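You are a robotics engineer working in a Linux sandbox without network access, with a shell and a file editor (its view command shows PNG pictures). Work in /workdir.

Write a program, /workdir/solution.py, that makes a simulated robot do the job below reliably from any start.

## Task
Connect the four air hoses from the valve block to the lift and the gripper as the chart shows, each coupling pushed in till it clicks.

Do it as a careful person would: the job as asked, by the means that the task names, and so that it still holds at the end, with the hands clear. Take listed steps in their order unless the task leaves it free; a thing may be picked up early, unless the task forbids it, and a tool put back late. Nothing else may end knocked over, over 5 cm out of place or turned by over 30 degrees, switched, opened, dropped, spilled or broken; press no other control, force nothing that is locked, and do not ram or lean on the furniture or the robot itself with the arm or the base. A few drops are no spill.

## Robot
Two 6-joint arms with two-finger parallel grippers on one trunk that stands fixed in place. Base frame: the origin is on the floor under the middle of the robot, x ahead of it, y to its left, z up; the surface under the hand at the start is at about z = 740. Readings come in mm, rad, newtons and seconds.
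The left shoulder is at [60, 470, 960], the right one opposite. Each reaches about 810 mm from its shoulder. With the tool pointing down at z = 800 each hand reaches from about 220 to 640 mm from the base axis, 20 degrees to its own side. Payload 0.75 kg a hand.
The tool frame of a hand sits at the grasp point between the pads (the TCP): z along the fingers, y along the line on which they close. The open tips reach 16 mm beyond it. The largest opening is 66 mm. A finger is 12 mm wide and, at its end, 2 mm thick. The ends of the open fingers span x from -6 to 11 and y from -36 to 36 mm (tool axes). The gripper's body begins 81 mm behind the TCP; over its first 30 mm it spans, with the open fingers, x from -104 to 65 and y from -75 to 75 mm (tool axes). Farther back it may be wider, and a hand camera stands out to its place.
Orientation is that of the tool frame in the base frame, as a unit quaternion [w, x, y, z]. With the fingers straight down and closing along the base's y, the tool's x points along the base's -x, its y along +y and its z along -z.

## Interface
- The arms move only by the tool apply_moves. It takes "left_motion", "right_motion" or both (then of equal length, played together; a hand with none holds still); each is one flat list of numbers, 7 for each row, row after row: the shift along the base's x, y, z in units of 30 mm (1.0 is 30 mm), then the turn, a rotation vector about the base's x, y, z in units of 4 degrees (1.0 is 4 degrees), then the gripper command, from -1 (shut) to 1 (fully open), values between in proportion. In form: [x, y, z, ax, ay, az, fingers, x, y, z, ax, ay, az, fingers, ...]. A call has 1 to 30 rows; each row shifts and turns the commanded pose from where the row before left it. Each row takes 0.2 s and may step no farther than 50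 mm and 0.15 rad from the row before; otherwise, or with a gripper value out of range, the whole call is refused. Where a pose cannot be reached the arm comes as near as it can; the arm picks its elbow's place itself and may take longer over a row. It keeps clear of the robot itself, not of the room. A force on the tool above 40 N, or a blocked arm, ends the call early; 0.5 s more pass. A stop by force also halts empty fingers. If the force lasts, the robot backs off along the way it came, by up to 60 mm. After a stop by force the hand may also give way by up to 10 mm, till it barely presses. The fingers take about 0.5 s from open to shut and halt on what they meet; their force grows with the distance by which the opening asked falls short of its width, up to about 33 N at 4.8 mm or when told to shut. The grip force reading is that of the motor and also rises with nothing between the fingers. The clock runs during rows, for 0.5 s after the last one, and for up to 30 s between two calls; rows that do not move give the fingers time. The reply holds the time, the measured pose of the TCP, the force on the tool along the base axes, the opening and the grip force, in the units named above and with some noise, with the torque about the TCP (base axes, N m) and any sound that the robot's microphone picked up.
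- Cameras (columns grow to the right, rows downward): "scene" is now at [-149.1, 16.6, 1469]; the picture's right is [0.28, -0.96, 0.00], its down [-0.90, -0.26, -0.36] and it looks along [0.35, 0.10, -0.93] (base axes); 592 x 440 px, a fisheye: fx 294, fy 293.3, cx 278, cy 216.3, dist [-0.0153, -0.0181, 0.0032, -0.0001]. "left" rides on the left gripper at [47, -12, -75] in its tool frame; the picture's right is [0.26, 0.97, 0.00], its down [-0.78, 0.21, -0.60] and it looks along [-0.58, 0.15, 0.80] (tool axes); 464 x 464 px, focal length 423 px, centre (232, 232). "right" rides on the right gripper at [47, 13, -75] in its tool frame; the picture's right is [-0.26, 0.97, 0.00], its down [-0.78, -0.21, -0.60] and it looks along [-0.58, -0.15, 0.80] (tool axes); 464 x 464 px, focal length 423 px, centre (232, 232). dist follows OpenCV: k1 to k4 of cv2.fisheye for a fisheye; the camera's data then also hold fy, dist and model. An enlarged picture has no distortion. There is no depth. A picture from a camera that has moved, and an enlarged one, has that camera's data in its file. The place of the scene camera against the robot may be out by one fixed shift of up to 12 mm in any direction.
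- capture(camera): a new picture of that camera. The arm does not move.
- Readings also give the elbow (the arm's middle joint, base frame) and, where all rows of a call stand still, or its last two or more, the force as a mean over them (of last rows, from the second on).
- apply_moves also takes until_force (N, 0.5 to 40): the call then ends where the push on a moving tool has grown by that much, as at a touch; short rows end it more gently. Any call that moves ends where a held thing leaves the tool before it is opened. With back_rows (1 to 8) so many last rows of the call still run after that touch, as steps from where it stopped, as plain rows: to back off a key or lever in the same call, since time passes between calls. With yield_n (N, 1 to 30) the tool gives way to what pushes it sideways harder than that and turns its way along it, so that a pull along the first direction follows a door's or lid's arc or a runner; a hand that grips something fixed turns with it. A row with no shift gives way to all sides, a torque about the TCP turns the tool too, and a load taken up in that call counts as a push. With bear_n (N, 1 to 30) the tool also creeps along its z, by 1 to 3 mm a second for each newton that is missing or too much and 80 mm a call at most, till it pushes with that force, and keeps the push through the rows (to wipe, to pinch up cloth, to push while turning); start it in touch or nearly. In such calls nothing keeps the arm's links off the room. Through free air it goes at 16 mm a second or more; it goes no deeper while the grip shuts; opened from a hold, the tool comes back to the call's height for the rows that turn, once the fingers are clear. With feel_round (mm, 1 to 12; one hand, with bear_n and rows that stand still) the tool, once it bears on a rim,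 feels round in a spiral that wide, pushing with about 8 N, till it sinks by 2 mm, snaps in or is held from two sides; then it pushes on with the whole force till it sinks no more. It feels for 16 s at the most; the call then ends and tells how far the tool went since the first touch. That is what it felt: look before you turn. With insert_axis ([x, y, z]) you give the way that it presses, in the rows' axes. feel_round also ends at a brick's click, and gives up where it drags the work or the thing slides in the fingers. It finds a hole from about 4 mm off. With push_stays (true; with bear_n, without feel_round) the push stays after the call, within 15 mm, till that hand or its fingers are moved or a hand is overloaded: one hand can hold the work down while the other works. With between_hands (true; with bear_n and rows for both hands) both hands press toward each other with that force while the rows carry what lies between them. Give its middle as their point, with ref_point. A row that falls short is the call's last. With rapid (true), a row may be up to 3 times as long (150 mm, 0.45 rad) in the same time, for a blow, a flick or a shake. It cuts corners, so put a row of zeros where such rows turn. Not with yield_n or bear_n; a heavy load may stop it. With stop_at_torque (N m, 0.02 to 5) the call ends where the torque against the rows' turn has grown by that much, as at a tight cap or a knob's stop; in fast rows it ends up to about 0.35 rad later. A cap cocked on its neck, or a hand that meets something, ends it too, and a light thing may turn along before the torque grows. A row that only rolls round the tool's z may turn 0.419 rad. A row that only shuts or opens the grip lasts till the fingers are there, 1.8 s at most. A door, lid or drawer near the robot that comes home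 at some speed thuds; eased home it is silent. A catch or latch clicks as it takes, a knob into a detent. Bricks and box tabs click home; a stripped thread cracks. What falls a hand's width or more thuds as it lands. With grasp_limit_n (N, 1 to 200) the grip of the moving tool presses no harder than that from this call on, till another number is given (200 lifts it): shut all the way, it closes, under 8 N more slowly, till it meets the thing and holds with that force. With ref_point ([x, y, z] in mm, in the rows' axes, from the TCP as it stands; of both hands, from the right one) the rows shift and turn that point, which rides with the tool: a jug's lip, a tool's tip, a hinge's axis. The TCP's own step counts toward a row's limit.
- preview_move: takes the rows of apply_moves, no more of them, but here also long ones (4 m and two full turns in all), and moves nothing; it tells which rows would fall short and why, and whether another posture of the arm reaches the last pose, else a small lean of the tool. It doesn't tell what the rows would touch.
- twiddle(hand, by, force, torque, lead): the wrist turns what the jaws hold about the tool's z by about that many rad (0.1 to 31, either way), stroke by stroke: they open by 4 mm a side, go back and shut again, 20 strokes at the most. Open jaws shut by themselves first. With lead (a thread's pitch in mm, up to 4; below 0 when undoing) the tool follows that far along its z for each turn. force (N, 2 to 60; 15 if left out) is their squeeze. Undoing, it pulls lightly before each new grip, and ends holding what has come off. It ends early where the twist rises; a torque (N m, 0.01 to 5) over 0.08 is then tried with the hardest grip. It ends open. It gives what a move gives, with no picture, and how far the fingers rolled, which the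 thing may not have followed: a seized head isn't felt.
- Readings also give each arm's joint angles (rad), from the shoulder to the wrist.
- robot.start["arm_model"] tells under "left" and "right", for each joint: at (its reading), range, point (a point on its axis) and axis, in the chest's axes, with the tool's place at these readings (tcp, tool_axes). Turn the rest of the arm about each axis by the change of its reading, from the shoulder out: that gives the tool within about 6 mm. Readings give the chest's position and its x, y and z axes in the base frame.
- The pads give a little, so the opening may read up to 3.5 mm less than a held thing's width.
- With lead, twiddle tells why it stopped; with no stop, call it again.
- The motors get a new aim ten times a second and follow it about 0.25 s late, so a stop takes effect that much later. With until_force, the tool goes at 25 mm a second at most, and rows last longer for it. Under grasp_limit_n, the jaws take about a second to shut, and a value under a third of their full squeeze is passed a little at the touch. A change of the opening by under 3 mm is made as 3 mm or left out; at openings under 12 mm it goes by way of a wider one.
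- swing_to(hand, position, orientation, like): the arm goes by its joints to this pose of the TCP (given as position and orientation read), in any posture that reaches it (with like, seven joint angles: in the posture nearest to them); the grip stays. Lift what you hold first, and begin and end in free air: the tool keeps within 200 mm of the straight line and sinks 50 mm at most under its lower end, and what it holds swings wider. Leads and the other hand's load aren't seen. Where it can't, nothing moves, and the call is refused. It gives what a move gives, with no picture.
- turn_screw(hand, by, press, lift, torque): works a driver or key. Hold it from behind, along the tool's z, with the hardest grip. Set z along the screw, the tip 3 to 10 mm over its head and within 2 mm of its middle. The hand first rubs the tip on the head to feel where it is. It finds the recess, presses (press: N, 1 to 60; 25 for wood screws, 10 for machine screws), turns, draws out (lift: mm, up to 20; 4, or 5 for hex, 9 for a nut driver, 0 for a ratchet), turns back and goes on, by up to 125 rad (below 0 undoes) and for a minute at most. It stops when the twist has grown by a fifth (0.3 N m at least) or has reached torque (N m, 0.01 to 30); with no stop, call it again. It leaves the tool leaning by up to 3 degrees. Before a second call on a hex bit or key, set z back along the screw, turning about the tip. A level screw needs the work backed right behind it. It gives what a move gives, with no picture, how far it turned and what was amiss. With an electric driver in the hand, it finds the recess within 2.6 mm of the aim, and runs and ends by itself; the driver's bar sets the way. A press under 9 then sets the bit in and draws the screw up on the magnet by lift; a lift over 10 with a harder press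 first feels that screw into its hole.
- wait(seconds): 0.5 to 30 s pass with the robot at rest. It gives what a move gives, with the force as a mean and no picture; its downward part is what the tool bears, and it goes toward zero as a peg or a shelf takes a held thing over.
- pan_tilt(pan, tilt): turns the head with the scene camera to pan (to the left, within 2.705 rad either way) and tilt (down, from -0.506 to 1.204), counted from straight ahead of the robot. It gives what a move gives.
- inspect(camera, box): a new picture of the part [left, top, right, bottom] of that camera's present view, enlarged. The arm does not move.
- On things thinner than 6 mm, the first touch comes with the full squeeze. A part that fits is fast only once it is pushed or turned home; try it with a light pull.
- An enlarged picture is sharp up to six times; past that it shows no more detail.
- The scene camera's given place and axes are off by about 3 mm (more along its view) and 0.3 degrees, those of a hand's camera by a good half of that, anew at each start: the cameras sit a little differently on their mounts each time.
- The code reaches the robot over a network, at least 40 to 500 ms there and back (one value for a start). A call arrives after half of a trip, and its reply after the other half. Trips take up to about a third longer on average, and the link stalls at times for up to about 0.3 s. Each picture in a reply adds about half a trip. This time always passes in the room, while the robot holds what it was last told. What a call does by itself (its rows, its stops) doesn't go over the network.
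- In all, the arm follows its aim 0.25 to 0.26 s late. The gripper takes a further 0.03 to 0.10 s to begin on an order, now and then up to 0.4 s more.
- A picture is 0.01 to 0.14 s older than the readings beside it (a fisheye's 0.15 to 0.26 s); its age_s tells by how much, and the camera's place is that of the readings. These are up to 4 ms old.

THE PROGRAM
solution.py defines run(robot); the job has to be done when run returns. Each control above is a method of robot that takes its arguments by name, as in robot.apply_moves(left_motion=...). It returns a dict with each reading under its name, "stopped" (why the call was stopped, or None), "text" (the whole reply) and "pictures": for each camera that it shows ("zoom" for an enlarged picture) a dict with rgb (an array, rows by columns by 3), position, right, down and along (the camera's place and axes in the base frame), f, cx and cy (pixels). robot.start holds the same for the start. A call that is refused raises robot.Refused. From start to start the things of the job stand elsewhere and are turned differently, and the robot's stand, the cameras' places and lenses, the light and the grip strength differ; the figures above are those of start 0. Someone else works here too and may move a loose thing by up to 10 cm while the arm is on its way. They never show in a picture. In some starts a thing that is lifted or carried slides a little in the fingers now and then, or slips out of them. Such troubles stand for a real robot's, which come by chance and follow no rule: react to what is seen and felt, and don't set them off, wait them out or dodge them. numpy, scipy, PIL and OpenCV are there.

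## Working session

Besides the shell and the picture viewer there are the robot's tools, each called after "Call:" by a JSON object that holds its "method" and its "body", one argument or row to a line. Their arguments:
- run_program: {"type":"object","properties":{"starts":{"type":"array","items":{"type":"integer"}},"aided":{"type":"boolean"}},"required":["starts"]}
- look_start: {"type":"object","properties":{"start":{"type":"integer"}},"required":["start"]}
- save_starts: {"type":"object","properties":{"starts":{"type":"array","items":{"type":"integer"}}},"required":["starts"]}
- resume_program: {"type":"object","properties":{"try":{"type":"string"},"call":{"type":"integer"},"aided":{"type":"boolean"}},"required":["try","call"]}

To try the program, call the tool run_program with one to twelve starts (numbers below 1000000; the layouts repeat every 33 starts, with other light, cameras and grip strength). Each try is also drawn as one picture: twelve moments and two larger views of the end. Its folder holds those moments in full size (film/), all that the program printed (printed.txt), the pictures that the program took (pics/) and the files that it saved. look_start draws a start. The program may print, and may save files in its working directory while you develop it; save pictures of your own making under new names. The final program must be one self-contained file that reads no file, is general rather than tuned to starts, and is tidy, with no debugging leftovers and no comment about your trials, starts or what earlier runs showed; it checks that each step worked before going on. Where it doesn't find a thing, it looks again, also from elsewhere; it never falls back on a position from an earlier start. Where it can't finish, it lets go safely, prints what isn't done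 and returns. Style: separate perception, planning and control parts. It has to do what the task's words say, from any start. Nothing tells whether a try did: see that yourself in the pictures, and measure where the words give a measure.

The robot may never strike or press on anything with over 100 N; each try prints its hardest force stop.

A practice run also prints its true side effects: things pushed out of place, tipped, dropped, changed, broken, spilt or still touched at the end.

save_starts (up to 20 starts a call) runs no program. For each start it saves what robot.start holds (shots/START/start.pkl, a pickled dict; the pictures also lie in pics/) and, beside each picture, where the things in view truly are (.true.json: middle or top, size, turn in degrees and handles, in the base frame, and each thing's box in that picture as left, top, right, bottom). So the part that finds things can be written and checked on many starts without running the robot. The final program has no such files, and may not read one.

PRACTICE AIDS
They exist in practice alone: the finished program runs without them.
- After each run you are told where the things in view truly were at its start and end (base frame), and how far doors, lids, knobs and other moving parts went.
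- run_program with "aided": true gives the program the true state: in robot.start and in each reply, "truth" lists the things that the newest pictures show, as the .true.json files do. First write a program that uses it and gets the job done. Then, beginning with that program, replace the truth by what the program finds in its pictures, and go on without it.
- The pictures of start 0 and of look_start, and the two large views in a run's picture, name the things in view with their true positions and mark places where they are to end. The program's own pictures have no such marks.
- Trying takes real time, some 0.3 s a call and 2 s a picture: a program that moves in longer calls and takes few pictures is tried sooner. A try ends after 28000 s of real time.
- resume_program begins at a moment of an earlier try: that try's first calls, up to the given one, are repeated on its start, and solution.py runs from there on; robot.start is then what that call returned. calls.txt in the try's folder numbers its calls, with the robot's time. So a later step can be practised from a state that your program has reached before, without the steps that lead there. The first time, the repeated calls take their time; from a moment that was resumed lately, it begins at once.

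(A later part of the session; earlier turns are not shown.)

```bash
cd /workdir; cat src/f_arm.py
```

```text
# ======================================================================================
# Control: arms
# ======================================================================================

class Arm:
    """Readings and command of one arm. Postures are true ones, that is, with the calibration applied."""

    STIFFNESS = np.array([58.0, 280.0, 240.0, 57.0, 57.0, 57.0]) * 1000     # N mm for one rad

    def __init__(self, hand, calibration, reply):
        self.hand, self.calibration, self.kinematics = hand, calibration, calibration.kinematics[hand]
        self.reply = reply
        self.opening = float(self.read("finger_gap"))
        self.held = None                # the coupling between the fingers, in the tool's frame
        self.firm = False               # whether it is held well enough for plugging
        self.anchor()

    def anchor(self):
        """Notes that the robot's command equals the measured pose, as it does after a stop."""
        self.command, self.commanded_pose, self.aim = self.read_joints(), self.read_pose(), self.read_joints()
        self.way, self.trim = np.zeros(6), np.zeros(6)

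    def read(self, name):
        return np.array(self.reply[f"{self.hand}_{name}"], float)

    def read_pose(self):
        return self.read("position"), Rotation.from_quat(np.roll(self.read("orientation"), -1)).as_matrix()

    def read_joints(self):
        """The joint readings, refined with the more finely read pose of the tool."""
        q = self.read("joint angles")[JOINTS]
        return q + self.kinematics.step(q, *self.read_pose(), damping=150.0)

    def pose(self):
        return self.calibration.true_pose(self.hand, self.read_joints(), *self.read_pose())

    def posture(self):
        return self.read_joints() + self.calibration.offsets(self.hand)

    def goal(self):
        """The posture that the present command stands for."""
        return self.aim + self.calibration.offsets(self.hand)

    def coupling(self):
        return self.held.moved(*self.pose())

    def sag_and_slack(self, q):
        """How far gravity bends each joint, and how far friction holds it back."""
        k = self.kinematics
        elbow, wrist, tcp, _, _ = k.chain(q)
        levers = np.diff([k.shoulder, elbow, wrist, tcp], axis=0) @ direction(q[0] * k.sign[0]) / [300, 300, 200]
        sag = np.r_[0, levers @ [15, 10.3, 5.5], levers @ [0, 10.9, 0.85], -0.039 * k.jacobian(q)[2, 3:5], 0]
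        return sag / 1000, np.array([5.7, max(0.66 * abs(sag[1]), 4), 6.9, 2, 1.5, 4]) / 1000

    def command_for(self, q, way=None):
        """The command that brings the arm to posture q; `way` is the sense in which each joint gets there."""
        aim = q - self.calibration.offsets(self.hand)
        if way is None:
            way = np.where(np.abs(aim - self.aim) > 2e-4, np.sign(aim - self.aim), self.way)
        self.trim = np.where(way == self.way, self.trim, 0)
        self.aim, self.way = aim, way
        sag, slack = self.sag_and_slack(q)
        return np.clip(aim - sag + way * slack + self.trim, self.kinematics.low + 0.01, self.kinematics.high - 0.01)

    def way_toward(self, q, heading):
        """The sense in which each joint turns when the tool moves in this direction."""
        position, axes = self.kinematics.pose(q)
        return np.where(self.kinematics.step(q, position + heading, axes) < 0, -1.0, 1.0)


class Driver:
    """All calls to the robot go through here."""

    def __init__(self, robot, calibration):
        self.robot, self.clicks, self.time = robot, 0, robot.start["time_s"]
        self.arms = {hand: Arm(hand, calibration, robot.start) for hand in HANDS}

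    def call(self, name, **arguments):
        try:
            reply = getattr(self.robot, name)(**arguments)
        except self.robot.Refused as refusal:
            raise Setback(f"{name} was refused: {refusal}") from refusal
        self.clicks += bool(re.search(r"heard:.*(snap|click)", reply.get("text") or ""))
        if "left_position" in reply:
            self.time = reply["time_s"]
            for arm in self.arms.values():
                arm.reply = reply
        return reply

    def take_over(self, hand):
        """Sets the robot's command to a known one, under which the arm stays where it is."""
        arm = self.arms[hand]
        command = arm.command_for(arm.posture(), np.zeros(6))
        position, axes = arm.kinematics.pose(command)
        self.call("swing_to", hand=hand, position=position.tolist(), like=np.insert(command, 2, 0).tolist(),
                  orientation=np.roll(Rotation.from_matrix(axes).as_quat(), 1).tolist())
        arm.command, arm.commanded_pose = command, (position, axes)

    def rows(self, hand, commands):
        arm = self.arms[hand]
        poses = [arm.commanded_pose] + [arm.kinematics.pose(command) for command in commands]
        return np.array([[*(p1 - p0) / 30, *turn_vector(r1 @ r0.T) / (4 * DEG), np.clip(arm.opening / 33 - 1, -1, 1)]
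                         for (p0, r0), (p1, r1) in zip(poses, poses[1:])])

    def send(self, commands):
        """Plays the joint commands of one or both hands, splitting steps that are too long for one row."""
        rows = np.array([self.rows(hand, joints) for hand, joints in commands.items()])
        parts = 1 + np.int32(np.maximum(norm(rows[..., :3]) / 1.5, norm(rows[..., 3:6]) / 1.9).max(axis=0))
        commands = {hand: np.vstack([np.linspace(a, b, count + 1)[1:] for a, b, count
                                     in zip([self.arms[hand].command, *joints], joints, parts)])
                    for hand, joints in commands.items()}
        for first in range(0, parts.sum(), 30):
            batch = {hand: joints[first:first + 30] for hand, joints in commands.items()}
            reply = self.call("apply_moves", **{f"{hand}_motion": self.rows(hand, joints).ravel().tolist()
                                                for hand, joints in batch.items()})
            for hand, joints in batch.items():
                arm = self.arms[hand]
                arm.command, arm.commanded_pose = joints[-1], arm.kinematics.pose(joints[-1])
            if reply["stopped"] or "out of reach" in reply["text"]:
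                for hand in batch:
                    self.arms[hand].anchor()
                raise Setback(reply["stopped"] or "a pose was out of reach")

    def follow(self, paths, speed=35.0):
        """Takes one or both arms along their paths, at up to `speed` mm a row, easing in and out."""
        def lengths(hand):
            poses = [self.arms[hand].kinematics.pose(q) for q in paths[hand]]
            return [max(norm(p1 - p0), 280 * norm(turn_vector(r1 @ r0.T)), 180 * np.abs(change).max(), 1e-3)
                    for (p0, r0), (p1, r1), change in zip(poses, poses[1:], np.diff(paths[hand], axis=0))]

        paths = {hand: np.array([self.arms[hand].goal(), *path]) for hand, path in paths.items()}
        covered = np.cumsum([0, *np.max([lengths(hand) for hand in paths], axis=0)])
        count = int(1.5 * covered[-1] / speed) + 3
        legs = math.ceil(count / 26)
        t = np.linspace(0, 1, math.ceil(count / legs) + 1)[1:]
        for leg in range(legs):
            marks = (leg + np.r_[t * t * (3 - 2 * t), 1, 1]) / legs * covered[-1]
            self.send({hand: [self.arms[hand].command_for(np.array([np.interp(mark, covered, joint) for joint in path.T]))
                              for mark in marks] for hand, path in paths.items()})

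    def settle(self, hand, q, heading, point, tolerance):
        """Brings a point of the tool to its place in posture q, each joint's slack taken up for a move on."""
        arm = self.arms[hand]
        position, axes = arm.kinematics.pose(q)
        way = arm.way_toward(q, heading)
        back = way * (2 * arm.sag_and_slack(q)[1] + 0.003)
        for gain in (0.9, 0.6, 0.5, 0.4, 0.4):
            command = arm.command_for(q, way)
            self.send({hand: [command - back * share for share in (1, 1, 0.6, 0.3, 0.12, 0.04, 0, 0)]})
            here, turned = arm.pose()
            arm.trim += gain * arm.kinematics.step(arm.posture(), position, axes)
            if norm(here + turned @ point - position - axes @ point) < tolerance:
                return

    def creep(self, hand, q, rows):
        """Goes on from `settle` to a posture close by."""
        arm = self.arms[hand]
        shares = np.r_[np.sin(np.linspace(0, np.pi / 2, rows + 1)[1:]), 1, 1]
        self.send({hand: [arm.command_for(step, arm.way) for step in arm.goal() + np.outer(shares, q - arm.goal())]})

    def grip(self, hand, opening):
        """Sets the fingers and returns the opening that they reach."""
        arm = self.arms[hand]
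        arm.opening = opening
        self.send({hand: [arm.command] * 3})
        return float(arm.read("finger_gap"))

    def bear(self, hand, over, axes, force):
        """Pushes the held coupling down with this force (below zero: pulls), keeping its nipple over a point.

        The joints are springs, so a force is a command that lies beyond the pose. Returns the nipple's place."""
        arm = self.arms[hand]
        tip = np.r_[over[:2], arm.coupling().tip[2]]
        q = arm.posture()
        q = q + arm.kinematics.step(q, tip - axes @ arm.held.tip, axes)
        command = arm.command_for(q, np.sign(force) * arm.way_toward(q, -UP))
        command = command - force * arm.kinematics.jacobian(q, tip)[2] / arm.STIFFNESS
        self.send({hand: [(arm.command + command) / 2] + [command] * 3})
        return arm.coupling().tip


# ======================================================================================
# Control: cameras
# ======================================================================================

class Eyes:
    """Takes pictures and hands them over as calibrated views."""

    def __init__(self, driver, calibration, start):
        self.driver, self.calibration = driver, calibration
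        self.whole = {camera: View(camera, picture) for camera, picture in start["pictures"].items()}
        self.mounts = {}
        for hand, arm in driver.arms.items():
            position, axes = arm.read_pose()
            self.mounts[hand] = axes.T @ (self.whole[hand].read_position - position), axes.T @ self.whole[hand].read_axes

    def view(self, camera, picture):
        joints = self.driver.arms[camera].read_joints() if camera in HANDS else None
        return self.calibration.correct(View(camera, picture, joints))

    def picture(self, camera):
        return self.view(camera, self.driver.call("capture", camera=camera)["pictures"][camera])

    def turn_head(self, pan, tilt):
        self.driver.call("pan_tilt", pan=pan, tilt=tilt)
        self.driver.call("wait", seconds=0.5)
        self.whole["scene"] = self.picture("scene")

    def close_up(self, camera, point, width):
        """An enlarged picture of so many millimetres round a point."""
        whole = self.whole[camera]
        if camera in HANDS:
            arm, (place, mount) = self.driver.arms[camera], self.mounts[camera]
            position, axes = arm.read_pose()
            whole.read_position, whole.read_axes, whole.joints = position + axes @ place, axes @ mount, arm.read_joints()
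        self.calibration.correct(whole)
        half = min(width / 2 * whole.focal[0] / norm(point - whole.position), whole.size.min() / 2 - 1)
        middle = np.clip(whole.project(point), half + 0.5, whole.size - half - 0.5)
        reply = self.driver.call("inspect", camera=camera, box=np.r_[middle - half, middle + half].tolist())
        return self.view(camera, reply["pictures"]["zoom"])
```

```bash
cd /workdir; cat src/e_plan.py
```

```text
# ======================================================================================
# Planning: obstacles
# ======================================================================================

ROBOT_STAND = Box(np.array([-120.0, 0.0, 533.0]), np.eye(3), [300, 700, 300])
FINGERTIP = np.array([4.5, 0.0, 16.0])
TRAVEL_HEIGHT = 190.0               # of the TCP over the bench, clear of plugged hoses
HOVER_HEIGHT = 110.0                # of a nipple over its socket
TETHER = HOSE_LENGTH - 60           # the farthest that a hose's two ends are carried apart
RELEASE_OPENING = 26.0
PLUG_TILTS = np.array([35, 28, 21]) * DEG
OTHER_TILTS = np.array([45, 10, -10, -30]) * DEG
HOPELESS = 100.0                    # the cost of what can't be done


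class Setback(Exception):
    """A step didn't work; the job goes on from whatever state that left."""


def shortfall(value, wanted):
    return max(0.0, 1 - value / wanted)


@functools.lru_cache(None)
def hand_spheres(hand, opening):
    """Spheres (x, y, z, radius) that enclose a hand, in the tool's frame."""
    finger = [((1, 8), 2, 13, 3), ((-2, 8), 4.5, 5, 4.5), ((-4, 9), 7.5, -5, 7), ((-8, 10), 11, -18, 9),
              ((-12, 14), 15, -33, 11), ((-17, 1, 19), 18, -50, 12)]
    side = SIDE[hand]
    return np.array([(x, s * (opening / 2 + y), z, r) for xs, y, z, r in finger for x in xs for s in (1, -1)]
                    + [(x, y, -85, 19) for x in (-13, 13) for y in range(-60, 61, 30)]
                    + [(52, -12 * side, -80, 15), (-92, 10 * side, -113, 22), (-62, 8 * side, -118, 22),
                       (0, 0, -125, 34), (0, 0, -160, 36), (0, 0, -200, 40)], float)


def spheres_apart(a, b):
    return (norm(a[..., :, None, :3] - b[..., None, :, :3]) - a[..., :, None, 3] - b[..., None, :, 3]).min(axis=(-1, -2))


class Room:
    """Boxes that the arms keep off."""

    def __init__(self, boxes):
        self.boxes = boxes
        self.middles, self.axes, self.halves = (np.array(part, float) for part in zip(*boxes))

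    @classmethod
    def around(cls, bench, things=()):
        return cls([ROBOT_STAND, Box(np.array([0, 0, bench - 502]), np.eye(3), [2000, 2000, 500]), *things])

    def with_couplings_in(self, sockets):
        return Room(self.boxes + [Box(socket + 28 * UP, np.eye(3), [8, 8, 28]) for socket in sockets])

    def distance(self, points):
        beyond = np.abs(np.einsum("...bi,bij->...bj", points[..., None, :] - self.middles, self.axes)) - self.halves
        return (norm(np.maximum(beyond, 0)) + np.minimum(beyond.max(axis=-1), 0)).min(axis=-1)

    def gaps(self, spheres):
        return self.distance(spheres[..., :3]) - spheres[..., 3]

    def ease(self, spheres):
        """The smallest gap in radii, so that fingertips may come closer than the wrist."""
        return np.min(self.gaps(spheres) / spheres[..., 3])


# ======================================================================================
# Planning: grasps, insertions and routes
# ======================================================================================

class Grasp(namedtuple("Grasp", "hand inward tilt flip opening cost", defaults=(1, 32, 0))):
    """The fingers cross the hex body in direction `inward`, leaning toward the nipple by `tilt`."""

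    def pose(self, coupling):
        axis, sine, cosine = coupling.axis, math.sin(self.tilt), math.cos(self.tilt)
        inward = unit(self.inward - axis * (axis @ self.inward))
        z, x = cosine * inward + sine * axis, self.flip * (cosine * axis - sine * inward)
        axes = np.array([x, np.cross(z, x), z]).T
        return coupling.along(1 + 4 * sine) + (6 - 5.5 * abs(sine)) * inward - axes @ FINGERTIP, axes

    def approach(self, coupling):
        return unit(self.inward + self.pose(coupling)[1][:, 2])


def ideal_hold(tilt):
    """A coupling in the tool's frame after a grasp that went as planned."""
    coupling = Coupling(np.zeros(3), direction(0))
    return coupling.seen_from(*Grasp(None, -UP, tilt).pose(coupling))


def pluggable(held):
    """Whether a coupling held like this can be pushed home without the fingers meeting the socket."""
    return (held is not None and 12 * DEG < np.arctan2(held.axis[2], held.axis[0]) < 50 * DEG
            and -8 < (FINGERTIP - held.middle) @ held.axis < 9.5)


def upright_pose(held, heading, tip):
    """The tool's pose that stands the held coupling upright with its nipple at `tip`."""
    axes = tool_axes(heading, 55 * DEG)
    axes = turn_between(axes @ held.axis, -UP) @ axes
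    return tip - axes @ held.tip, axes


class Planner:
    """Chooses postures and paths; it moves nothing."""

    BULGES = [np.array([swing, -back, fold, 0, 0, 0]) for swing, back, fold in
              [(0, 0, 0), (0, 0.15, 0), (0, 0.3, 0.3), (0, 0.3, 0), (0, -0.2, -0.4), (0.25, 0.1, 0), (-0.25, 0.1, 0),
               (0, 0.5, 0), (0, 0.6, 0.5), (0, 0.3, -0.3)]]

    def __init__(self, kinematics, mounts):
        self.kinematics, self.mounts = kinematics, mounts
        self.bench, self.room = BENCH_Z, Room.around(BENCH_Z + 100)

    def spheres(self, hand, q, opening=12, held=None):
        elbow, wrist, tcp, axes, _ = self.kinematics[hand].chain(q)
        local = hand_spheres(hand, round(opening))
        if held is not None:
            local = np.vstack([local, [*held.along(20), 9]])
        forearm = np.c_[np.linspace(wrist, elbow, 7)[1:], np.full(6, 35)]
        return np.vstack([np.c_[tcp + local[:, :3] @ axes.T, local[:, 3]], forearm])

    def line(self, hand, q, shift):
        """Postures from q on along a straight line, as far as the arm can follow it."""
        path, count = [q], int(norm(shift) / 10) + 1
        while len(path) <= count and (q := self.kinematics[hand].shifted(q, shift / count)) is not None:
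            path.append(q)
        return path

    def way_out(self, hand, q, shift=np.zeros(3)):
        """Postures that first move the tool by `shift` and then straight up to the height for travel."""
        path = self.line(hand, q, shift)
        rise = self.bench + TRAVEL_HEIGHT - self.kinematics[hand].pose(path[-1])[0][2]
        return path + self.line(hand, path[-1], max(rise, 0) * UP)[1:]

    def parked(self, hand):
        side = SIDE[hand]
        return self.kinematics[hand].solve(np.array([300, 520 * side, 1020]), tool_axes(-70 * DEG * side, 10 * DEG))

    def viewpoints(self, hand, target, distance, attitudes):
        """Postures that show the target to a hand's camera, each from a new direction.

        An attitude is the tool's heading, from the arm's own direction outward, and its lean, in degrees."""
        kinematics, (place, mount) = self.kinematics[hand], self.mounts[hand]
        sights = []
        for swing, lean in attitudes:
            axes = tool_axes(heading_of(target - kinematics.shoulder) + SIDE[hand] * swing * DEG, lean * DEG)
            sight = axes @ mount @ unit([0, -0.08, 1])
            lowest = (hand_spheres(hand, 66)[:, :3] - place) @ axes[2]
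            far = max(distance, (self.bench + 135 - target[2] - lowest.min()) / max(-sight[2], 0.1))
            q = kinematics.solve(target - far * sight - axes @ place, axes)
            if q is None or any(sight @ earlier > np.cos(22 * DEG) for earlier in sights):
                continue
            in_view = self.room.distance(target - np.arange(60, far, 10)[:, None] * sight).min() > 4
            if in_view and self.room.gaps(self.spheres(hand, q, 66)).min() > 30:
                sights.append(sight)
                yield q

    def insertion(self, hand, held, socket, room, only=None):
        """(cost, heading) of the best way to push the held coupling into the socket; or of one heading `only`."""
        kinematics, stand, best = self.kinematics[hand], Room([ROBOT_STAND]), (HOPELESS, None)
        if not pluggable(held):
            return best
        straight = heading_of(socket - kinematics.shoulder)
        for heading in straight + np.arange(-70, 71, 5) * DEG if only is None else [only]:
            position, axes = upright_pose(held, heading, socket - SEAT_DEPTH * UP)
            postures = [kinematics.solve(position + shift, axes, 0.05)
                        for shift in (0, -50 * axes[:, 2], 60 * UP, (HOVER_HEIGHT + SEAT_DEPTH) * UP)]
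            if any(q is None for q in postures) or np.ptp([q[3] for q in postures]) > 1.5:
                continue
            spheres = np.array([self.spheres(hand, q, RELEASE_OPENING) for q in postures])
            # The command for a push lies well below the hand, and the robot refuses one inside its stand.
            ease = min(room.ease(spheres), stand.ease(spheres[0] - [0, 0, 35, 0]))
            leeway = min(kinematics.leeway(q) for q in postures)
            if ease > 0.2:
                cost = abs(heading - straight) + 6 * shortfall(ease, 1.2) ** 2 + 6 * shortfall(leeway, 0.35) ** 2
                best = min(best, (cost, heading))
        return best

    def pairing(self, holds, sockets):
        """The best share-out of the sockets, as (cost, hand, port, heading) for each, the easiest first.

        `holds` gives, for each hand, the ways in which it does or could hold a coupling."""
        def step(hand, port):
            room = self.room.with_couplings_in(socket for other, socket in sockets.items() if other != port)
            cost, heading = min((self.insertion(hand, held, sockets[port], room) for held in holds[hand]),
                                key=lambda option: option[0])
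            return cost, hand, port, heading

        plans = [sorted(map(step, hands, sockets)) for hands in itertools.permutations(holds, len(sockets))]
        return min(plans, key=lambda plan: sum(cost for cost, *_ in plan))

    def prospects(self, hands, sockets, other_holds):
        """What plugging would cost after a grasp, for each hand, tilt and flip."""
        costs = {key: 2 * HOPELESS for key in itertools.product(hands, [*PLUG_TILTS, *OTHER_TILTS], (1, -1))}
        for hand, (rank, tilt) in itertools.product(hands, enumerate(PLUG_TILTS)):
            holds = {hand: [ideal_hold(tilt)]} | ({OTHER[hand]: other_holds} if len(sockets) > 1 else {})
            costs[hand, tilt, 1] = 0.7 * rank + sum(cost for cost, *_ in self.pairing(holds, sockets))
        return costs

    def grasp(self, coupling, prospects, clutter=lambda points: 0.0, reserve=0.1):
        """The cheapest grasp on a coupling, or None. `clutter` tells how much other hose lies at some points."""
        best = None
        downward = np.cross(coupling.axis, Coupling(coupling.middle, coupling.axis).corner)
        for (hand, tilt, flip), prospect in sorted(prospects.items(), key=lambda item: item[1]):
            if best and best.cost <= prospect:
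                break
            kinematics = self.kinematics[hand]
            for roll, opening in itertools.product(np.arange(0, 360, 15) * DEG, (32, 22)):
                grasp = Grasp(hand, turn(roll * coupling.axis) @ downward, tilt, flip, opening)
                position, axes = grasp.pose(coupling)
                q = kinematics.solve(position, axes, reserve)
                before = None if q is None else kinematics.shifted(q, -45 * grasp.approach(coupling), reserve / 2)
                if before is None:
                    continue
                ease = self.room.ease(np.array([self.spheres(hand, posture, opening) for posture in (q, before)]))
                if ease < 0.3:
                    continue
                swept = [coupling.along(s) + side * y * axes[:, 1]
                         for s in (-6, 1, 8) for y in np.arange(9, opening / 2 + 4, 2) for side in (1, -1)]
                cost = (prospect + (opening < 30) * 2 + 6 * shortfall(ease, 1.0) ** 2 + clutter(np.array(swept))
                        + 5 * shortfall(min(kinematics.leeway(q), kinematics.leeway(before)), 0.35) ** 2
                        + norm(position - kinematics.shoulder) / 200 + 0.5 * q[4])
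                if best is None or cost < best.cost:
                    best = grasp._replace(cost=cost)
        return best

    def dangling(self, hand, held, place):
        """The posture that lets the hose's free end hang at this place, or as near to it as the arm reaches."""
        kinematics = self.kinematics[hand]
        outward = level(place - kinematics.shoulder)
        for share, lean in itertools.product((1, 0.9, 0.8, 0.7, 0.6, 0.5), (40, 48, 60, 75, 90)):
            axes = tool_axes(heading_of(outward), lean * DEG)
            hanging = held.moved(np.zeros(3), axes).dangling_mate().middle
            q = kinematics.solve(place - (1 - share) * outward - hanging, axes)
            if q is not None:
                return q
        raise Setback("no way to hold the hose up")

    def escort(self, hand, held, socket, busy):
        """The posture in which a hand keeps its end near a socket while the other arm takes the postures `busy`."""
        kinematics, options = self.kinematics[hand], []
        others = np.vstack([self.spheres(OTHER[hand], q) for q in busy])
        for swing, radius, lean in itertools.product((0, 25, -25, 50, -50), (220, 180, 140), (30, 10, 50)):
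            place = socket + radius * direction(heading_of(kinematics.shoulder - socket) + swing * DEG) + 185 * UP
            axes = tool_axes(heading_of(socket - place), lean * DEG)
            q = kinematics.solve(place - axes @ held.tail, axes)
            if q is not None:
                spheres = self.spheres(hand, q, held=held)
                room = min(spheres_apart(spheres, others), self.room.gaps(spheres).min(), 60)
                options.append((room - abs(swing) / 10 - abs(lean - 30) / 10 - abs(radius - 180) / 20, q))
        if not options or max(score for score, _ in options) < 10:
            raise Setback("no room for the second hand")
        return max(options, key=lambda option: option[0])[1]

    def laying(self, hand, held, anchor, prospects):
        """The posture that lays the held coupling on a free part of the bench within the hose's reach of `anchor`.

        With `prospects`, only where it can be taken up again in a grasp fit for plugging."""
        steps = np.arange(-240, 241, 30)
        spots = np.array([[anchor[0] + x, anchor[1] + y, self.bench + 10] for x in steps for y in steps
                          if 100 < math.hypot(x, y) < TETHER - 50 and anchor[0] + x > 320])
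        inward = unit(UP - held.axis * held.axis[2])
        in_tool = np.array([held.axis, inward, np.cross(held.axis, inward)])
        for spot in sorted(spots, key=lambda s: s[0] / 20 - min(self.room.distance(s + [0, 0, 60]), 65)
                           - min(Room(self.room.boxes[2:]).distance(s), 70)):
            for swing in (0, 40, -40, 80, -80, 120, -120):
                lying = Coupling(spot, direction(heading_of(spot - anchor) + swing * DEG))
                axes = np.array([lying.axis, -UP, np.cross(lying.axis, -UP)]).T @ in_tool
                q = self.kinematics[hand].solve(spot - axes @ held.middle, axes)
                if q is None or self.room.ease(self.spheres(hand, q, 32)) < 0.8:
                    continue
                again = prospects and self.grasp(lying, prospects, reserve=0.25)
                if not prospects or (again and again.cost < HOPELESS):
                    return q
        raise Setback("no free place to lay the hose down")

    def route(self, starts, goals, openings, holds, anchor=None):
        """Paths for the arms in `goals` that keep off the room and each other and don't stretch the hose.

        `anchor` is the hose's plugged end, if it has one."""
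        t = np.linspace(0, 1, 25)[:, None]

        @functools.lru_cache(None)
        def option(hand, index):
            kinematics = self.kinematics[hand]
            path = starts[hand] + t * (goals.get(hand, starts[hand]) - starts[hand])
            path = np.clip(path + (4 * t * (1 - t)) ** 0.7 * self.BULGES[index], kinematics.low, kinematics.high)
            path[1:-1, 2] = np.maximum(path[1:-1, 2], kinematics.crank + 0.22)
            spheres = np.array([self.spheres(hand, q, openings[hand], holds.get(hand)) for q in path])
            tails = [holds[hand].moved(*kinematics.pose(q)).tail for q in path] if hand in holds else None
            return path, spheres, self.room.gaps(spheres).min(axis=1), tails

        def lack(margins, wanted):
            return max(min(wanted, margins[0] - 2, margins[-1] - 2) - margins.min(), 0)

        def trouble(choice):
            (_, left, left_gaps, left_tails), (_, right, right_gaps, right_tails) = map(option, HANDS, choice)
            ends = [np.array(end) for end in (left_tails, right_tails, anchor) if end is not None]
            stretch = lack(TETHER + 10 - norm(ends[0] - ends[1]), 0) if len(ends) > 1 else 0
            return max(lack(left_gaps, 30), lack(right_gaps, 30), lack(spheres_apart(left, right), 35), stretch)

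        choices = sorted(itertools.product(*(range(len(self.BULGES) if hand in goals else 1) for hand in HANDS)), key=sum)
        best = next((choice for choice in choices if trouble(choice) == 0), None) or min(choices, key=trouble)
        if trouble(best) > 18:
            raise Setback("no clear way for the arms")
        return {hand: option(hand, index)[0] for hand, index in zip(HANDS, best) if hand in goals}
```

```bash
cd /workdir; cat src/a_geometry.py src/b_parts.py
```

```text
import contextlib
import functools
import itertools
import math
import re
from collections import namedtuple

import cv2
import numpy as np
from scipy import ndimage
from scipy.optimize import least_squares, linear_sum_assignment
from scipy.spatial import cKDTree
from scipy.spatial.transform import Rotation

# ======================================================================================
# Geometry (mm and rad)
# ======================================================================================

HANDS = ("left", "right")
OTHER = {"left": "right", "right": "left"}
SIDE = {"left": 1.0, "right": -1.0}
UP = np.array([0.0, 0.0, 1.0])
DEG = np.pi / 180
JOINTS = [0, 1, 3, 4, 5, 6]


def norm(v):
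    return np.linalg.norm(v, axis=-1)


def unit(v):
    v = np.asarray(v, float)
    return v / np.maximum(norm(v), 1e-9)[..., None]


def wrap(angle):
    return (angle + np.pi) % (2 * np.pi) - np.pi


def turn(vector):
    return cv2.Rodrigues(np.asarray(vector, float))[0]


def turn_vector(matrix):
    return Rotation.from_matrix(matrix).as_rotvec()


def turn_x(angle):
    c, s = math.cos(angle), math.sin(angle)
    return np.array([[1.0, 0.0, 0.0], [0.0, c, -s], [0.0, s, c]])


def turn_y(angle):
    c, s = math.cos(angle), math.sin(angle)
    return np.array([[c, 0.0, s], [0.0, 1.0, 0.0], [-s, 0.0, c]])


def turn_z(angle):
    c, s = math.cos(angle), math.sin(angle)
    return np.array([[c, -s, 0.0], [s, c, 0.0], [0.0, 0.0, 1.0]])


def turn_between(a, b):
    """The shortest turn that takes direction a to direction b."""
    axis = np.cross(a, b)
    return turn(unit(axis) * np.arctan2(norm(axis), np.dot(a, b)))


def orthonormal(matrix):
    u, _, vt = np.linalg.svd(matrix)
    return u @ vt


def heading_of(v):
    return np.arctan2(v[1], v[0])


def direction(heading):
    return turn_z(heading)[:, 0]


def level(v):
    return v * np.array([1.0, 1.0, 0.0])


def tool_axes(heading, lean):
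    """Fingers down, then leaned so that they point toward the heading."""
    return turn_z(heading) @ turn_y(np.pi - lean)


class Kinematics:
    """Closed-form kinematics of one arm, sized from the robot's own arm model."""

    def __init__(self, model, chest):
        at = np.array(model["at"])[JOINTS]
        points = np.array(model["point"])[JOINTS] + chest
        axes = np.array(model["axis"])[JOINTS]
        tcp = np.array(model["tcp"]) + chest
        self.low, self.high = np.array(model["range"])[JOINTS].T
        self.shoulder = points[1]
        upper, fore, hand = points[2] - points[1], points[4] - points[2], tcp - points[4]
        self.upper, self.fore, self.hand = norm(upper), norm(fore), norm(hand)
        self.sign = np.sign([axes[0][2], 1, 1, axes[3] @ fore, 1, axes[5] @ hand])
        outward = turn_z(self.sign[0] * at[0])[:, 0]
        self.crank = np.arctan2(upper @ outward, upper[2]) - at[1]

    def chain(self, q):
        """Elbow, wrist, TCP, tool axes and the six joint axes."""
        a = q * self.sign
        base = turn_z(a[0])
        elbow = self.shoulder + base @ turn_y(a[1] + self.crank)[:, 2] * self.upper
        fore = base @ turn_y(a[1] + a[2] - np.pi / 2) @ turn_x(a[3])
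        wrist = elbow + fore[:, 0] * self.fore
        tool = fore @ turn_y(a[4]) @ turn_x(a[5]) @ turn_y(np.pi / 2)
        axes = np.array([UP, base[:, 1], base[:, 1], fore[:, 0], fore[:, 1], tool[:, 2]])
        return elbow, wrist, wrist + tool[:, 2] * self.hand, tool, axes * self.sign[:, None]

    def pose(self, q):
        return self.chain(q)[2:4]

    def jacobian(self, q, point=None):
        elbow, wrist, tcp, _, axes = self.chain(q)
        pivots = np.array([self.shoulder, self.shoulder, elbow, wrist, wrist, wrist])
        return np.vstack([np.cross(axes, (tcp if point is None else point) - pivots).T, axes.T])

    def step(self, q, position, axes, damping=10.0):
        """The small change of the joints that takes the tool from posture q to a pose close by."""
        here, turned = self.pose(q)
        slope = self.jacobian(q) * np.array([1, 1, 1, 150, 150, 150])[:, None]
        miss = np.r_[position - here, 150 * turn_vector(axes @ turned.T)]
        return np.linalg.solve(slope.T @ slope + damping ** 2 * np.eye(6), slope.T @ miss)

    def arm_angles(self, wrist):
        """The first three joints for this place of the wrist, or None if it is out of reach."""
        d = wrist - self.shoulder
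        reach = norm(d)
        if not 60 < reach < self.upper + self.fore - 0.5:
            return None
        at_shoulder = np.arccos((self.upper ** 2 + reach ** 2 - self.fore ** 2) / (2 * self.upper * reach))
        at_elbow = np.arccos((self.upper ** 2 + self.fore ** 2 - reach ** 2) / (2 * self.upper * self.fore))
        slope = np.arccos(d[2] / reach) - at_shoulder
        return np.array([heading_of(d) * self.sign[0], slope - self.crank, np.pi - at_elbow + self.crank])

    def solve(self, position, axes, margin=0.15):
        """The posture for this pose, clear of the joints' limits and of a straight wrist; or None."""
        arm = self.arm_angles(position - axes[:, 2] * self.hand)
        if arm is None:
            return None
        fore = turn_z(arm[0] * self.sign[0]) @ turn_y(arm[1] + arm[2] - np.pi / 2)
        m = fore.T @ axes @ turn_y(-np.pi / 2)
        wrist = [np.arctan2(m[1, 0], -m[2, 0]), np.arccos(np.clip(m[0, 0], -1, 1)), np.arctan2(m[0, 1], m[0, 2])]
        q = np.r_[arm, wrist * self.sign[3:]]
        return q if self.leeway(q) > margin else None

    def leeway(self, q):
        """How far a posture is from a joint limit, a straight elbow and a straight wrist."""
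        return min(np.min(q - self.low), np.min(self.high - q), q[2] - self.crank - 0.2, q[4] - 0.1)

    def shifted(self, q, shift, margin=0.03):
        """The posture that continues q with the tool moved by `shift`, or None."""
        position, axes = self.pose(q)
        moved = self.solve(position + shift, axes, margin)
        return moved if moved is not None and np.abs(moved - q).max() < 1.3 else None


# ======================================================================================
# The parts of the job
# ======================================================================================

BENCH_Z = 740.0                     # nominal; refined by the calibration
BLOCK_HEIGHT = 40.3                 # bench to the labels on a block's top
SOCKET_HEIGHT = 16.0
RING_RADIUS = 3.85                  # the bright ring round a socket's bore
HEX_RADIUS, HEX_HALF = 7.0, 14.0    # a coupling's coloured body
NIPPLE_RADIUS, NIPPLE_LENGTH = 2.5, 14.0
FERRULE_LENGTH = 7.0
SEAT_DEPTH = 13.0                   # of the nipple in its socket
HOSE_LENGTH, HOSE_BEND = 363.0, 30.0
HUES = {"red": 2.0, "yellow": 49.0, "green": 131.0, "blue": 222.0}
HUE_WIDTHS = {"red": 8.0, "yellow": 12.0, "green": 20.0, "blue": 14.0}

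# A block's frame lies in the middle of its row of port labels, x toward the sockets.
BLOCK_SHAPES = {
    "valve": dict(ports=(75, 25, -25, -75), label=(10, 13), socket_x=24.1, name_x=-12.1, name_half=60,
                  boxes=[(-12, 66, -104, 104, 0), (-19, 75, -125, 125, -33), (44, 66, -92, 92, 20)]),
    "lift": dict(ports=(28, -28), label=(9, 22), socket_x=25.0, name_x=-13.3, name_half=30,
                 boxes=[(-13, 41, -84, 54, 0), (-22, 51, -100, 71, -33)]),
    "gripper": dict(ports=(28, -28), label=(9, 22), socket_x=25.0, name_x=-13.3, name_half=40,
                    boxes=[(-13, 41, -54, 54, 0), (-8, 36, -86, -54, -8), (-22, 51, -100, 71, -33)]),
}

Box = namedtuple("Box", "middle axes half")


def rectangle(middle, up, left):
    """Corners as a reader sees them: top left, top right, bottom right, bottom left."""
    middle, up, left = (np.array(v, float) for v in (middle, up, left))
    return np.array([middle + up + left, middle + up - left, middle - up - left, middle - up + left])


class Block:
    """The valve block, the lift or the gripper, screwed to the bench."""

    def __init__(self, kind, origin, yaw):
        self.kind, self.shape = kind, BLOCK_SHAPES[kind]
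        self.origin, self.yaw = np.array(origin, float), yaw

    def to_world(self, points):
        return np.asarray(points, float) @ turn_z(self.yaw).T + self.origin

    def labels(self):
        """Corners of the port labels and, last, of the name plate on the front."""
        s = self.shape
        tops = [rectangle([0, y, 0], [s["label"][0], 0, 0], [0, s["label"][1], 0]) for y in s["ports"]]
        return self.to_world(tops + [rectangle([s["name_x"], 0, -18.3], [0, 0, 9.1], [0, s["name_half"], 0])])

    def sockets(self):
        return self.to_world([[self.shape["socket_x"], y, SOCKET_HEIGHT] for y in self.shape["ports"]])

    def boxes(self):
        axes = turn_z(self.yaw)
        parts = [Box(self.to_world([(x0 + x1) / 2, (y0 + y1) / 2, top - 50]), axes, [(x1 - x0) / 2, (y1 - y0) / 2, 50])
                 for x0, x1, y0, y1, top in self.shape["boxes"]]
        return parts + [Box(socket - 10 * UP, axes, [8, 8, 10]) for socket in self.sockets()]


class Chart:
    """The leaning card. Each row has a valve port's number, a coloured bar and where the hose goes."""

    ROWS = (193, 139, 85, 31)
    NUMBER, BAR, GOAL = (-177, -123), (-123, 41), (41, 197)

    def __init__(self, foot, yaw):
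        self.foot, self.axes = np.array(foot, float), turn_z(yaw) @ turn_y(29.5 * DEG)

    def point(self, right, up):
        return self.foot + self.axes @ [0, -right, up]

    def bar_ends(self):
        return np.array([[self.point(right, row - 7) for right in self.BAR] for row in self.ROWS])

    def fields(self, column):
        """Corners of the writing in one column, row by row."""
        half = (column[1] - column[0]) / 2 - 4
        return [rectangle(self.point(np.mean(column), row), 16.5 * self.axes[:, 2], half * self.axes[:, 1])
                for row in self.ROWS]

    def box(self):
        return Box(self.point(0, 150) + 40 * self.axes[:, 0], self.axes, [52, 222, 162])


class Coupling:
    """Middle of the hex body, direction of the nipple, and direction of one hex corner."""

    def __init__(self, middle, axis, corner=None):
        self.middle, self.axis = np.array(middle, float), unit(axis)
        if corner is None:
            corner = np.cross(self.axis, UP if abs(self.axis[2]) < 0.99 else [1, 0, 0])
        self.corner = unit(corner - self.axis * (self.axis @ corner))

    @property
    def tip(self):
        return self.middle + self.axis * (HEX_HALF + NIPPLE_LENGTH)

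    @property
    def tail(self):
        return self.middle - self.axis * (HEX_HALF + FERRULE_LENGTH)

    def along(self, distances):
        return self.middle + np.asarray(distances, float)[..., None] * self.axis

    def moved(self, position, axes):
        return Coupling(position + axes @ self.middle, axes @ self.axis, axes @ self.corner)

    def seen_from(self, position, axes):
        return self.moved(-axes.T @ position, axes.T)

    def nudged(self, change):
        axes = turn(change[3:])
        return Coupling(self.middle + change[:3], axes @ self.axis, axes @ self.corner)

    def circle(self, distance, radius, count):
        angles = np.arange(count)[:, None] * 2 * np.pi / count
        rim = np.cos(angles) * self.corner + np.sin(angles) * np.cross(self.axis, self.corner)
        return self.along(distance) + radius * rim

    def vertices(self):
        return np.vstack([self.circle(d, HEX_RADIUS, 6) for d in (HEX_HALF, -HEX_HALF)])

    def dangling_mate(self):
        """About where the hose's other coupling hangs when only this one is held."""
        sine, cosine = np.sqrt(np.clip([1 - self.axis[2], 1 + self.axis[2]], 0, 2) / 2)
        drop = HOSE_LENGTH - 2 * HOSE_BEND * (1 - cosine) + HEX_HALF + FERRULE_LENGTH
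        return Coupling(self.tail - 1.2 * HOSE_BEND * sine * unit(level(self.axis)) - drop * UP, -UP)
```

```bash
cd /workdir; cat src/c_view.py
```

```text
# ======================================================================================
# Perception: pictures, labels, blocks and calibration
# ======================================================================================

def sample(image, pixels):
    return ndimage.map_coordinates(image, [pixels[..., 1], pixels[..., 0]], order=1, mode="nearest")


class View:
    """A picture with its camera. `position` and `axes` get corrected by the calibration."""

    def __init__(self, camera, picture, joints=None):
        self.camera, self.joints, self.rgb = camera, joints, picture["rgb"]
        self.read_position = np.array(picture["position"], float)
        self.read_axes = orthonormal(np.array([picture["right"], picture["down"], picture["along"]], float).T)
        self.position, self.axes = self.read_position, self.read_axes
        self.focal = np.array([picture["f"], picture.get("fy", picture["f"])], float)
        self.centre = np.array([picture["cx"], picture["cy"]], float) - 0.5
        self.fisheye = picture["dist"] if picture.get("model") == "fisheye" else None
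        self.size = np.array(self.rgb.shape[1::-1])
        self.cache = {}

    def depth(self, points):
        return (np.asarray(points, float) - self.position) @ self.axes[:, 2]

    def scale(self, point):
        """Pixels for one millimetre at this point."""
        return self.focal[0] / np.maximum(self.depth(point), 20.0)

    def project(self, points):
        v = (np.asarray(points, float) - self.position) @ self.axes
        if self.fisheye is None:
            return self.centre + self.focal * v[..., :2] / np.maximum(v[..., 2:], 1.0)
        angle = np.arctan2(norm(v[..., :2]), v[..., 2])
        bent = angle * (1 + sum(k * angle ** (2 * i + 2) for i, k in enumerate(self.fisheye)))
        return self.centre + self.focal * unit(v[..., :2]) * bent[..., None]

    def inside(self, pixels, margin=0):
        return np.all((pixels >= margin) & (pixels <= self.size - 1 - margin), axis=-1)

    def rays(self, pixels):
        flat = (np.asarray(pixels, float) - self.centre) / self.focal
        return unit(flat @ self.axes[:, :2].T + self.axes[:, 2])

    def on_level(self, pixels, z):
        rays = self.rays(pixels)
        return self.position + rays * ((z - self.position[2]) / np.minimum(rays[..., 2], -0.02))[..., None]

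    def whiteness(self):
        if "white" not in self.cache:
            self.cache["white"] = cv2.GaussianBlur(self.rgb.astype(np.float32), (0, 0), 0.7).min(axis=2)
        return self.cache["white"]

    def flattened(self, quad, width, height):
        """The part of the picture in a quadrilateral, as an upright rectangle."""
        target = np.float32([[0, 0], [width, 0], [width, height], [0, height]]) - 0.5
        warp = cv2.getPerspectiveTransform(np.float32(quad), target)
        return cv2.warpPerspective(self.rgb, warp, (width, height), borderMode=cv2.BORDER_REPLICATE)


def sharpen_quad(image, quad):
    """Moves the sides of a bright quadrilateral onto its edges; None if they aren't straight."""
    steps = np.arange(-2.5, 2.6, 0.25)
    for _ in range(2):
        lines = []
        for a, b in zip(quad, np.roll(quad, -1, axis=0)):
            normal = unit([b[1] - a[1], a[0] - b[0]])
            normal *= np.sign(normal @ (a - quad.mean(axis=0)))
            points = a + np.linspace(0.15, 0.85, 15)[:, None] * (b - a)
            drop = -np.gradient(sample(image, points[:, None] + steps[:, None] * normal), axis=1)
            weight = np.maximum(drop - 0.5 * drop.max(axis=1, keepdims=True), 0) + 1e-9
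            points = points + ((weight @ steps) / weight.sum(axis=1))[:, None] * normal
            dx, dy, x, y = cv2.fitLine(np.float32(points), cv2.DIST_HUBER, 0.3, 0.01, 0.01).ravel()
            lines.append([dy, -dx, dx * y - dy * x])
        corners = np.cross(np.roll(lines, 1, axis=0), lines)
        if np.abs(corners[:, 2]).min() < 0.15:
            return None
        corners = corners[:, :2] / corners[:, 2:]
        if norm(corners - quad).max() > 5:
            return None
        quad = corners
    return quad


def bright_quads(view):
    """Corners, clockwise in the picture, of every bright four-sided patch."""
    image, quads = view.whiteness(), []
    for level in range(60, 250, 10):
        contours, tree = cv2.findContours(np.uint8(image > level), cv2.RETR_CCOMP, cv2.CHAIN_APPROX_SIMPLE)
        for contour, links in zip(contours, tree[0] if contours else []):
            area = cv2.contourArea(contour)
            if links[3] >= 0 or not 100 < area < 40000:
                continue
            hull = cv2.convexHull(contour)
            quad = cv2.approxPolyDP(hull, 0.12 * np.sqrt(area), True).reshape(-1, 2).astype(float)
            if len(quad) != 4 or area < 0.85 * cv2.contourArea(hull) or not view.inside(quad, 3).all():
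                continue
            if any(norm(quad.mean(axis=0) - known.mean(axis=0)) < 4 for known in quads):
                continue
            quad = sharpen_quad(image, quad)
            if quad is not None:
                quads.append(quad if cv2.contourArea(np.float32(quad), True) > 0 else quad[::-1])
    return np.array(quads).reshape(-1, 4, 2)


def find_blocks(view):
    """Recognises blocks by the size and spacing of their port labels, and by their colour."""
    flats = [view.on_level(quad, BENCH_Z + BLOCK_HEIGHT) for quad in bright_quads(view)]
    found = {}
    for kind, shape in BLOCK_SHAPES.items():
        size = np.repeat(shape["label"], 2) * 2
        middles = np.array([f.mean(axis=0) for f in flats
                            if np.abs(np.sort(norm(f - np.roll(f, 1, axis=0))) - size).max() < 4.5])
        span = shape["ports"][0] - shape["ports"][-1]
        for first, last in itertools.permutations(middles, 2):
            if first[1] < last[1] or abs(norm(first - last) / span - 1) > 0.07:
                continue
            block = Block(kind, (first + last) / 2, heading_of(first - last) - np.pi / 2)
            hits = sum(norm(middles - m).min() < 6 for m in block.labels()[:-1].mean(axis=1))
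            top = view.project(block.to_world([[x, 0, 0] for x in range(-6, 34, 2)]))
            red, green, _ = (np.median(sample(view.rgb[..., i], top)) for i in range(3))
            is_teal = green > 1.45 * red and green > red + 25
            if hits >= min(3, len(shape["ports"])) and is_teal == (kind == "lift"):
                found[kind] = block
    return found


def match_labels(view, blocks, slack):
    """Pairs bright patches with block labels when the picture may be off by `slack` rad."""
    quads = bright_quads(view)
    keys = [(kind, i) for kind, block in blocks.items() for i in range(len(block.labels()))]
    expected = view.project(np.concatenate([block.labels() for block in blocks.values()])) @ [1, 1j]
    seen = np.concatenate([np.roll(quads, k, axis=1) for k in range(4)]) @ [1, 1j]
    best_score, best = 0.0, []
    for model, quad in itertools.product(expected, seen):
        shift = abs(quad.mean() - model.mean()) / (slack * view.focal[0])
        if shift > 1:
            continue
        for tolerance in (9, 5):
            gain = np.vdot(model - model.mean(), quad - quad.mean()) / np.sum(np.abs(model - model.mean()) ** 2)
            misses = np.abs((gain * (expected - model.mean()) + quad.mean())[:, None] - seen).max(axis=2)
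            hits = np.flatnonzero(misses.min(axis=1) < tolerance)
            if abs(gain - 1) > 0.2 or not len(hits):
                break
            model, quad = expected[hits], seen[misses.argmin(axis=1)[hits]]
        else:
            score = len(hits) - 0.9 * shift
            if score > best_score:
                best_score, best = score, [(keys[i], np.c_[q.real, q.imag]) for i, q in zip(hits, quad)]
    return best


class Calibration:
    """Joint offsets, camera mounts and block poses, fitted together to all label corners seen."""

    SPREAD = {"scene": np.r_[[8.0] * 3, [0.3 * DEG] * 3],
              "left": np.r_[np.array([1, 0.7, 0.7, 3, 3, 3]) * DEG, [1.5] * 3, [0.17 * DEG] * 3]}
    SPREAD["right"] = SPREAD["left"]

    def __init__(self, kinematics):
        self.kinematics = kinematics
        self.errors = {camera: np.zeros(len(spread)) for camera, spread in self.SPREAD.items()}
        self.blocks, self.sightings, self.bench = {}, [], BENCH_Z

    def offsets(self, hand):
        return self.errors[hand][:6]

    def true_pose(self, hand, joints, position, axes):
        """Where something that rides on a hand truly is, given its pose as read."""
        read_tcp, read_axes = self.kinematics[hand].pose(joints)
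        true_tcp, true_axes = self.kinematics[hand].pose(joints + self.offsets(hand))
        change = true_axes @ read_axes.T
        return true_tcp + change @ (position - read_tcp), change @ axes

    def correct(self, view):
        position, axes = view.read_position, view.read_axes
        if view.camera != "scene":
            position, axes = self.true_pose(view.camera, view.joints, position, axes)
        mount = self.errors[view.camera][-6:]
        view.position, view.axes = position + axes @ mount[:3], axes @ turn(mount[3:])
        return view

    def misses(self, sighting, labels):
        view, matches = sighting
        self.correct(view)
        return np.array([view.project(labels[kind][i]) - quad for (kind, i), quad in matches])

    def add(self, view, slack, fewest=3):
        """Takes in one more picture; tells whether its labels agree with all the others."""
        matches = match_labels(self.correct(view), self.blocks, slack)
        if len(matches) < fewest:
            return False
        before = self.pack()
        self.sightings.append((view, matches))
        self.adjust()
        labels = {kind: block.labels() for kind, block in self.blocks.items()}
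        agrees = all(np.median(norm(self.misses(s, labels))) < 1.3 for s in self.sightings)
        if agrees and all(np.abs(self.errors[c] / spread).max() < 4.5 for c, spread in self.SPREAD.items()):
            return True
        self.sightings.pop()
        self.unpack(before)
        return False

    def pack(self):
        poses = [[*block.origin[:2], block.yaw * 100] for block in self.blocks.values()]
        return np.concatenate([self.errors[c] / spread for c, spread in self.SPREAD.items()]
                              + [[(self.bench - BENCH_Z) / 2]] + poses)

    def unpack(self, values):
        for camera, spread in self.SPREAD.items():
            self.errors[camera], values = values[:len(spread)] * spread, values[len(spread):]
        self.bench = BENCH_Z + 2 * values[0]
        for block, (x, y, yaw) in zip(self.blocks.values(), values[1:].reshape(-1, 3)):
            block.origin, block.yaw = np.array([x, y, self.bench + BLOCK_HEIGHT]), yaw / 100

    def adjust(self):
        start, poses = self.pack(), 3 * len(self.blocks)

        def residuals(values):
            self.unpack(values)
            labels = {kind: block.labels() for kind, block in self.blocks.items()}
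            r = np.concatenate([self.misses(s, labels).ravel() for s in self.sightings]) / 0.5
            return np.r_[r / (1 + r * r / 2) ** 0.25, values[:-poses], (values - start)[-poses:] / 100]

        self.unpack(least_squares(residuals, start, ftol=1e-4, max_nfev=25).x)
```

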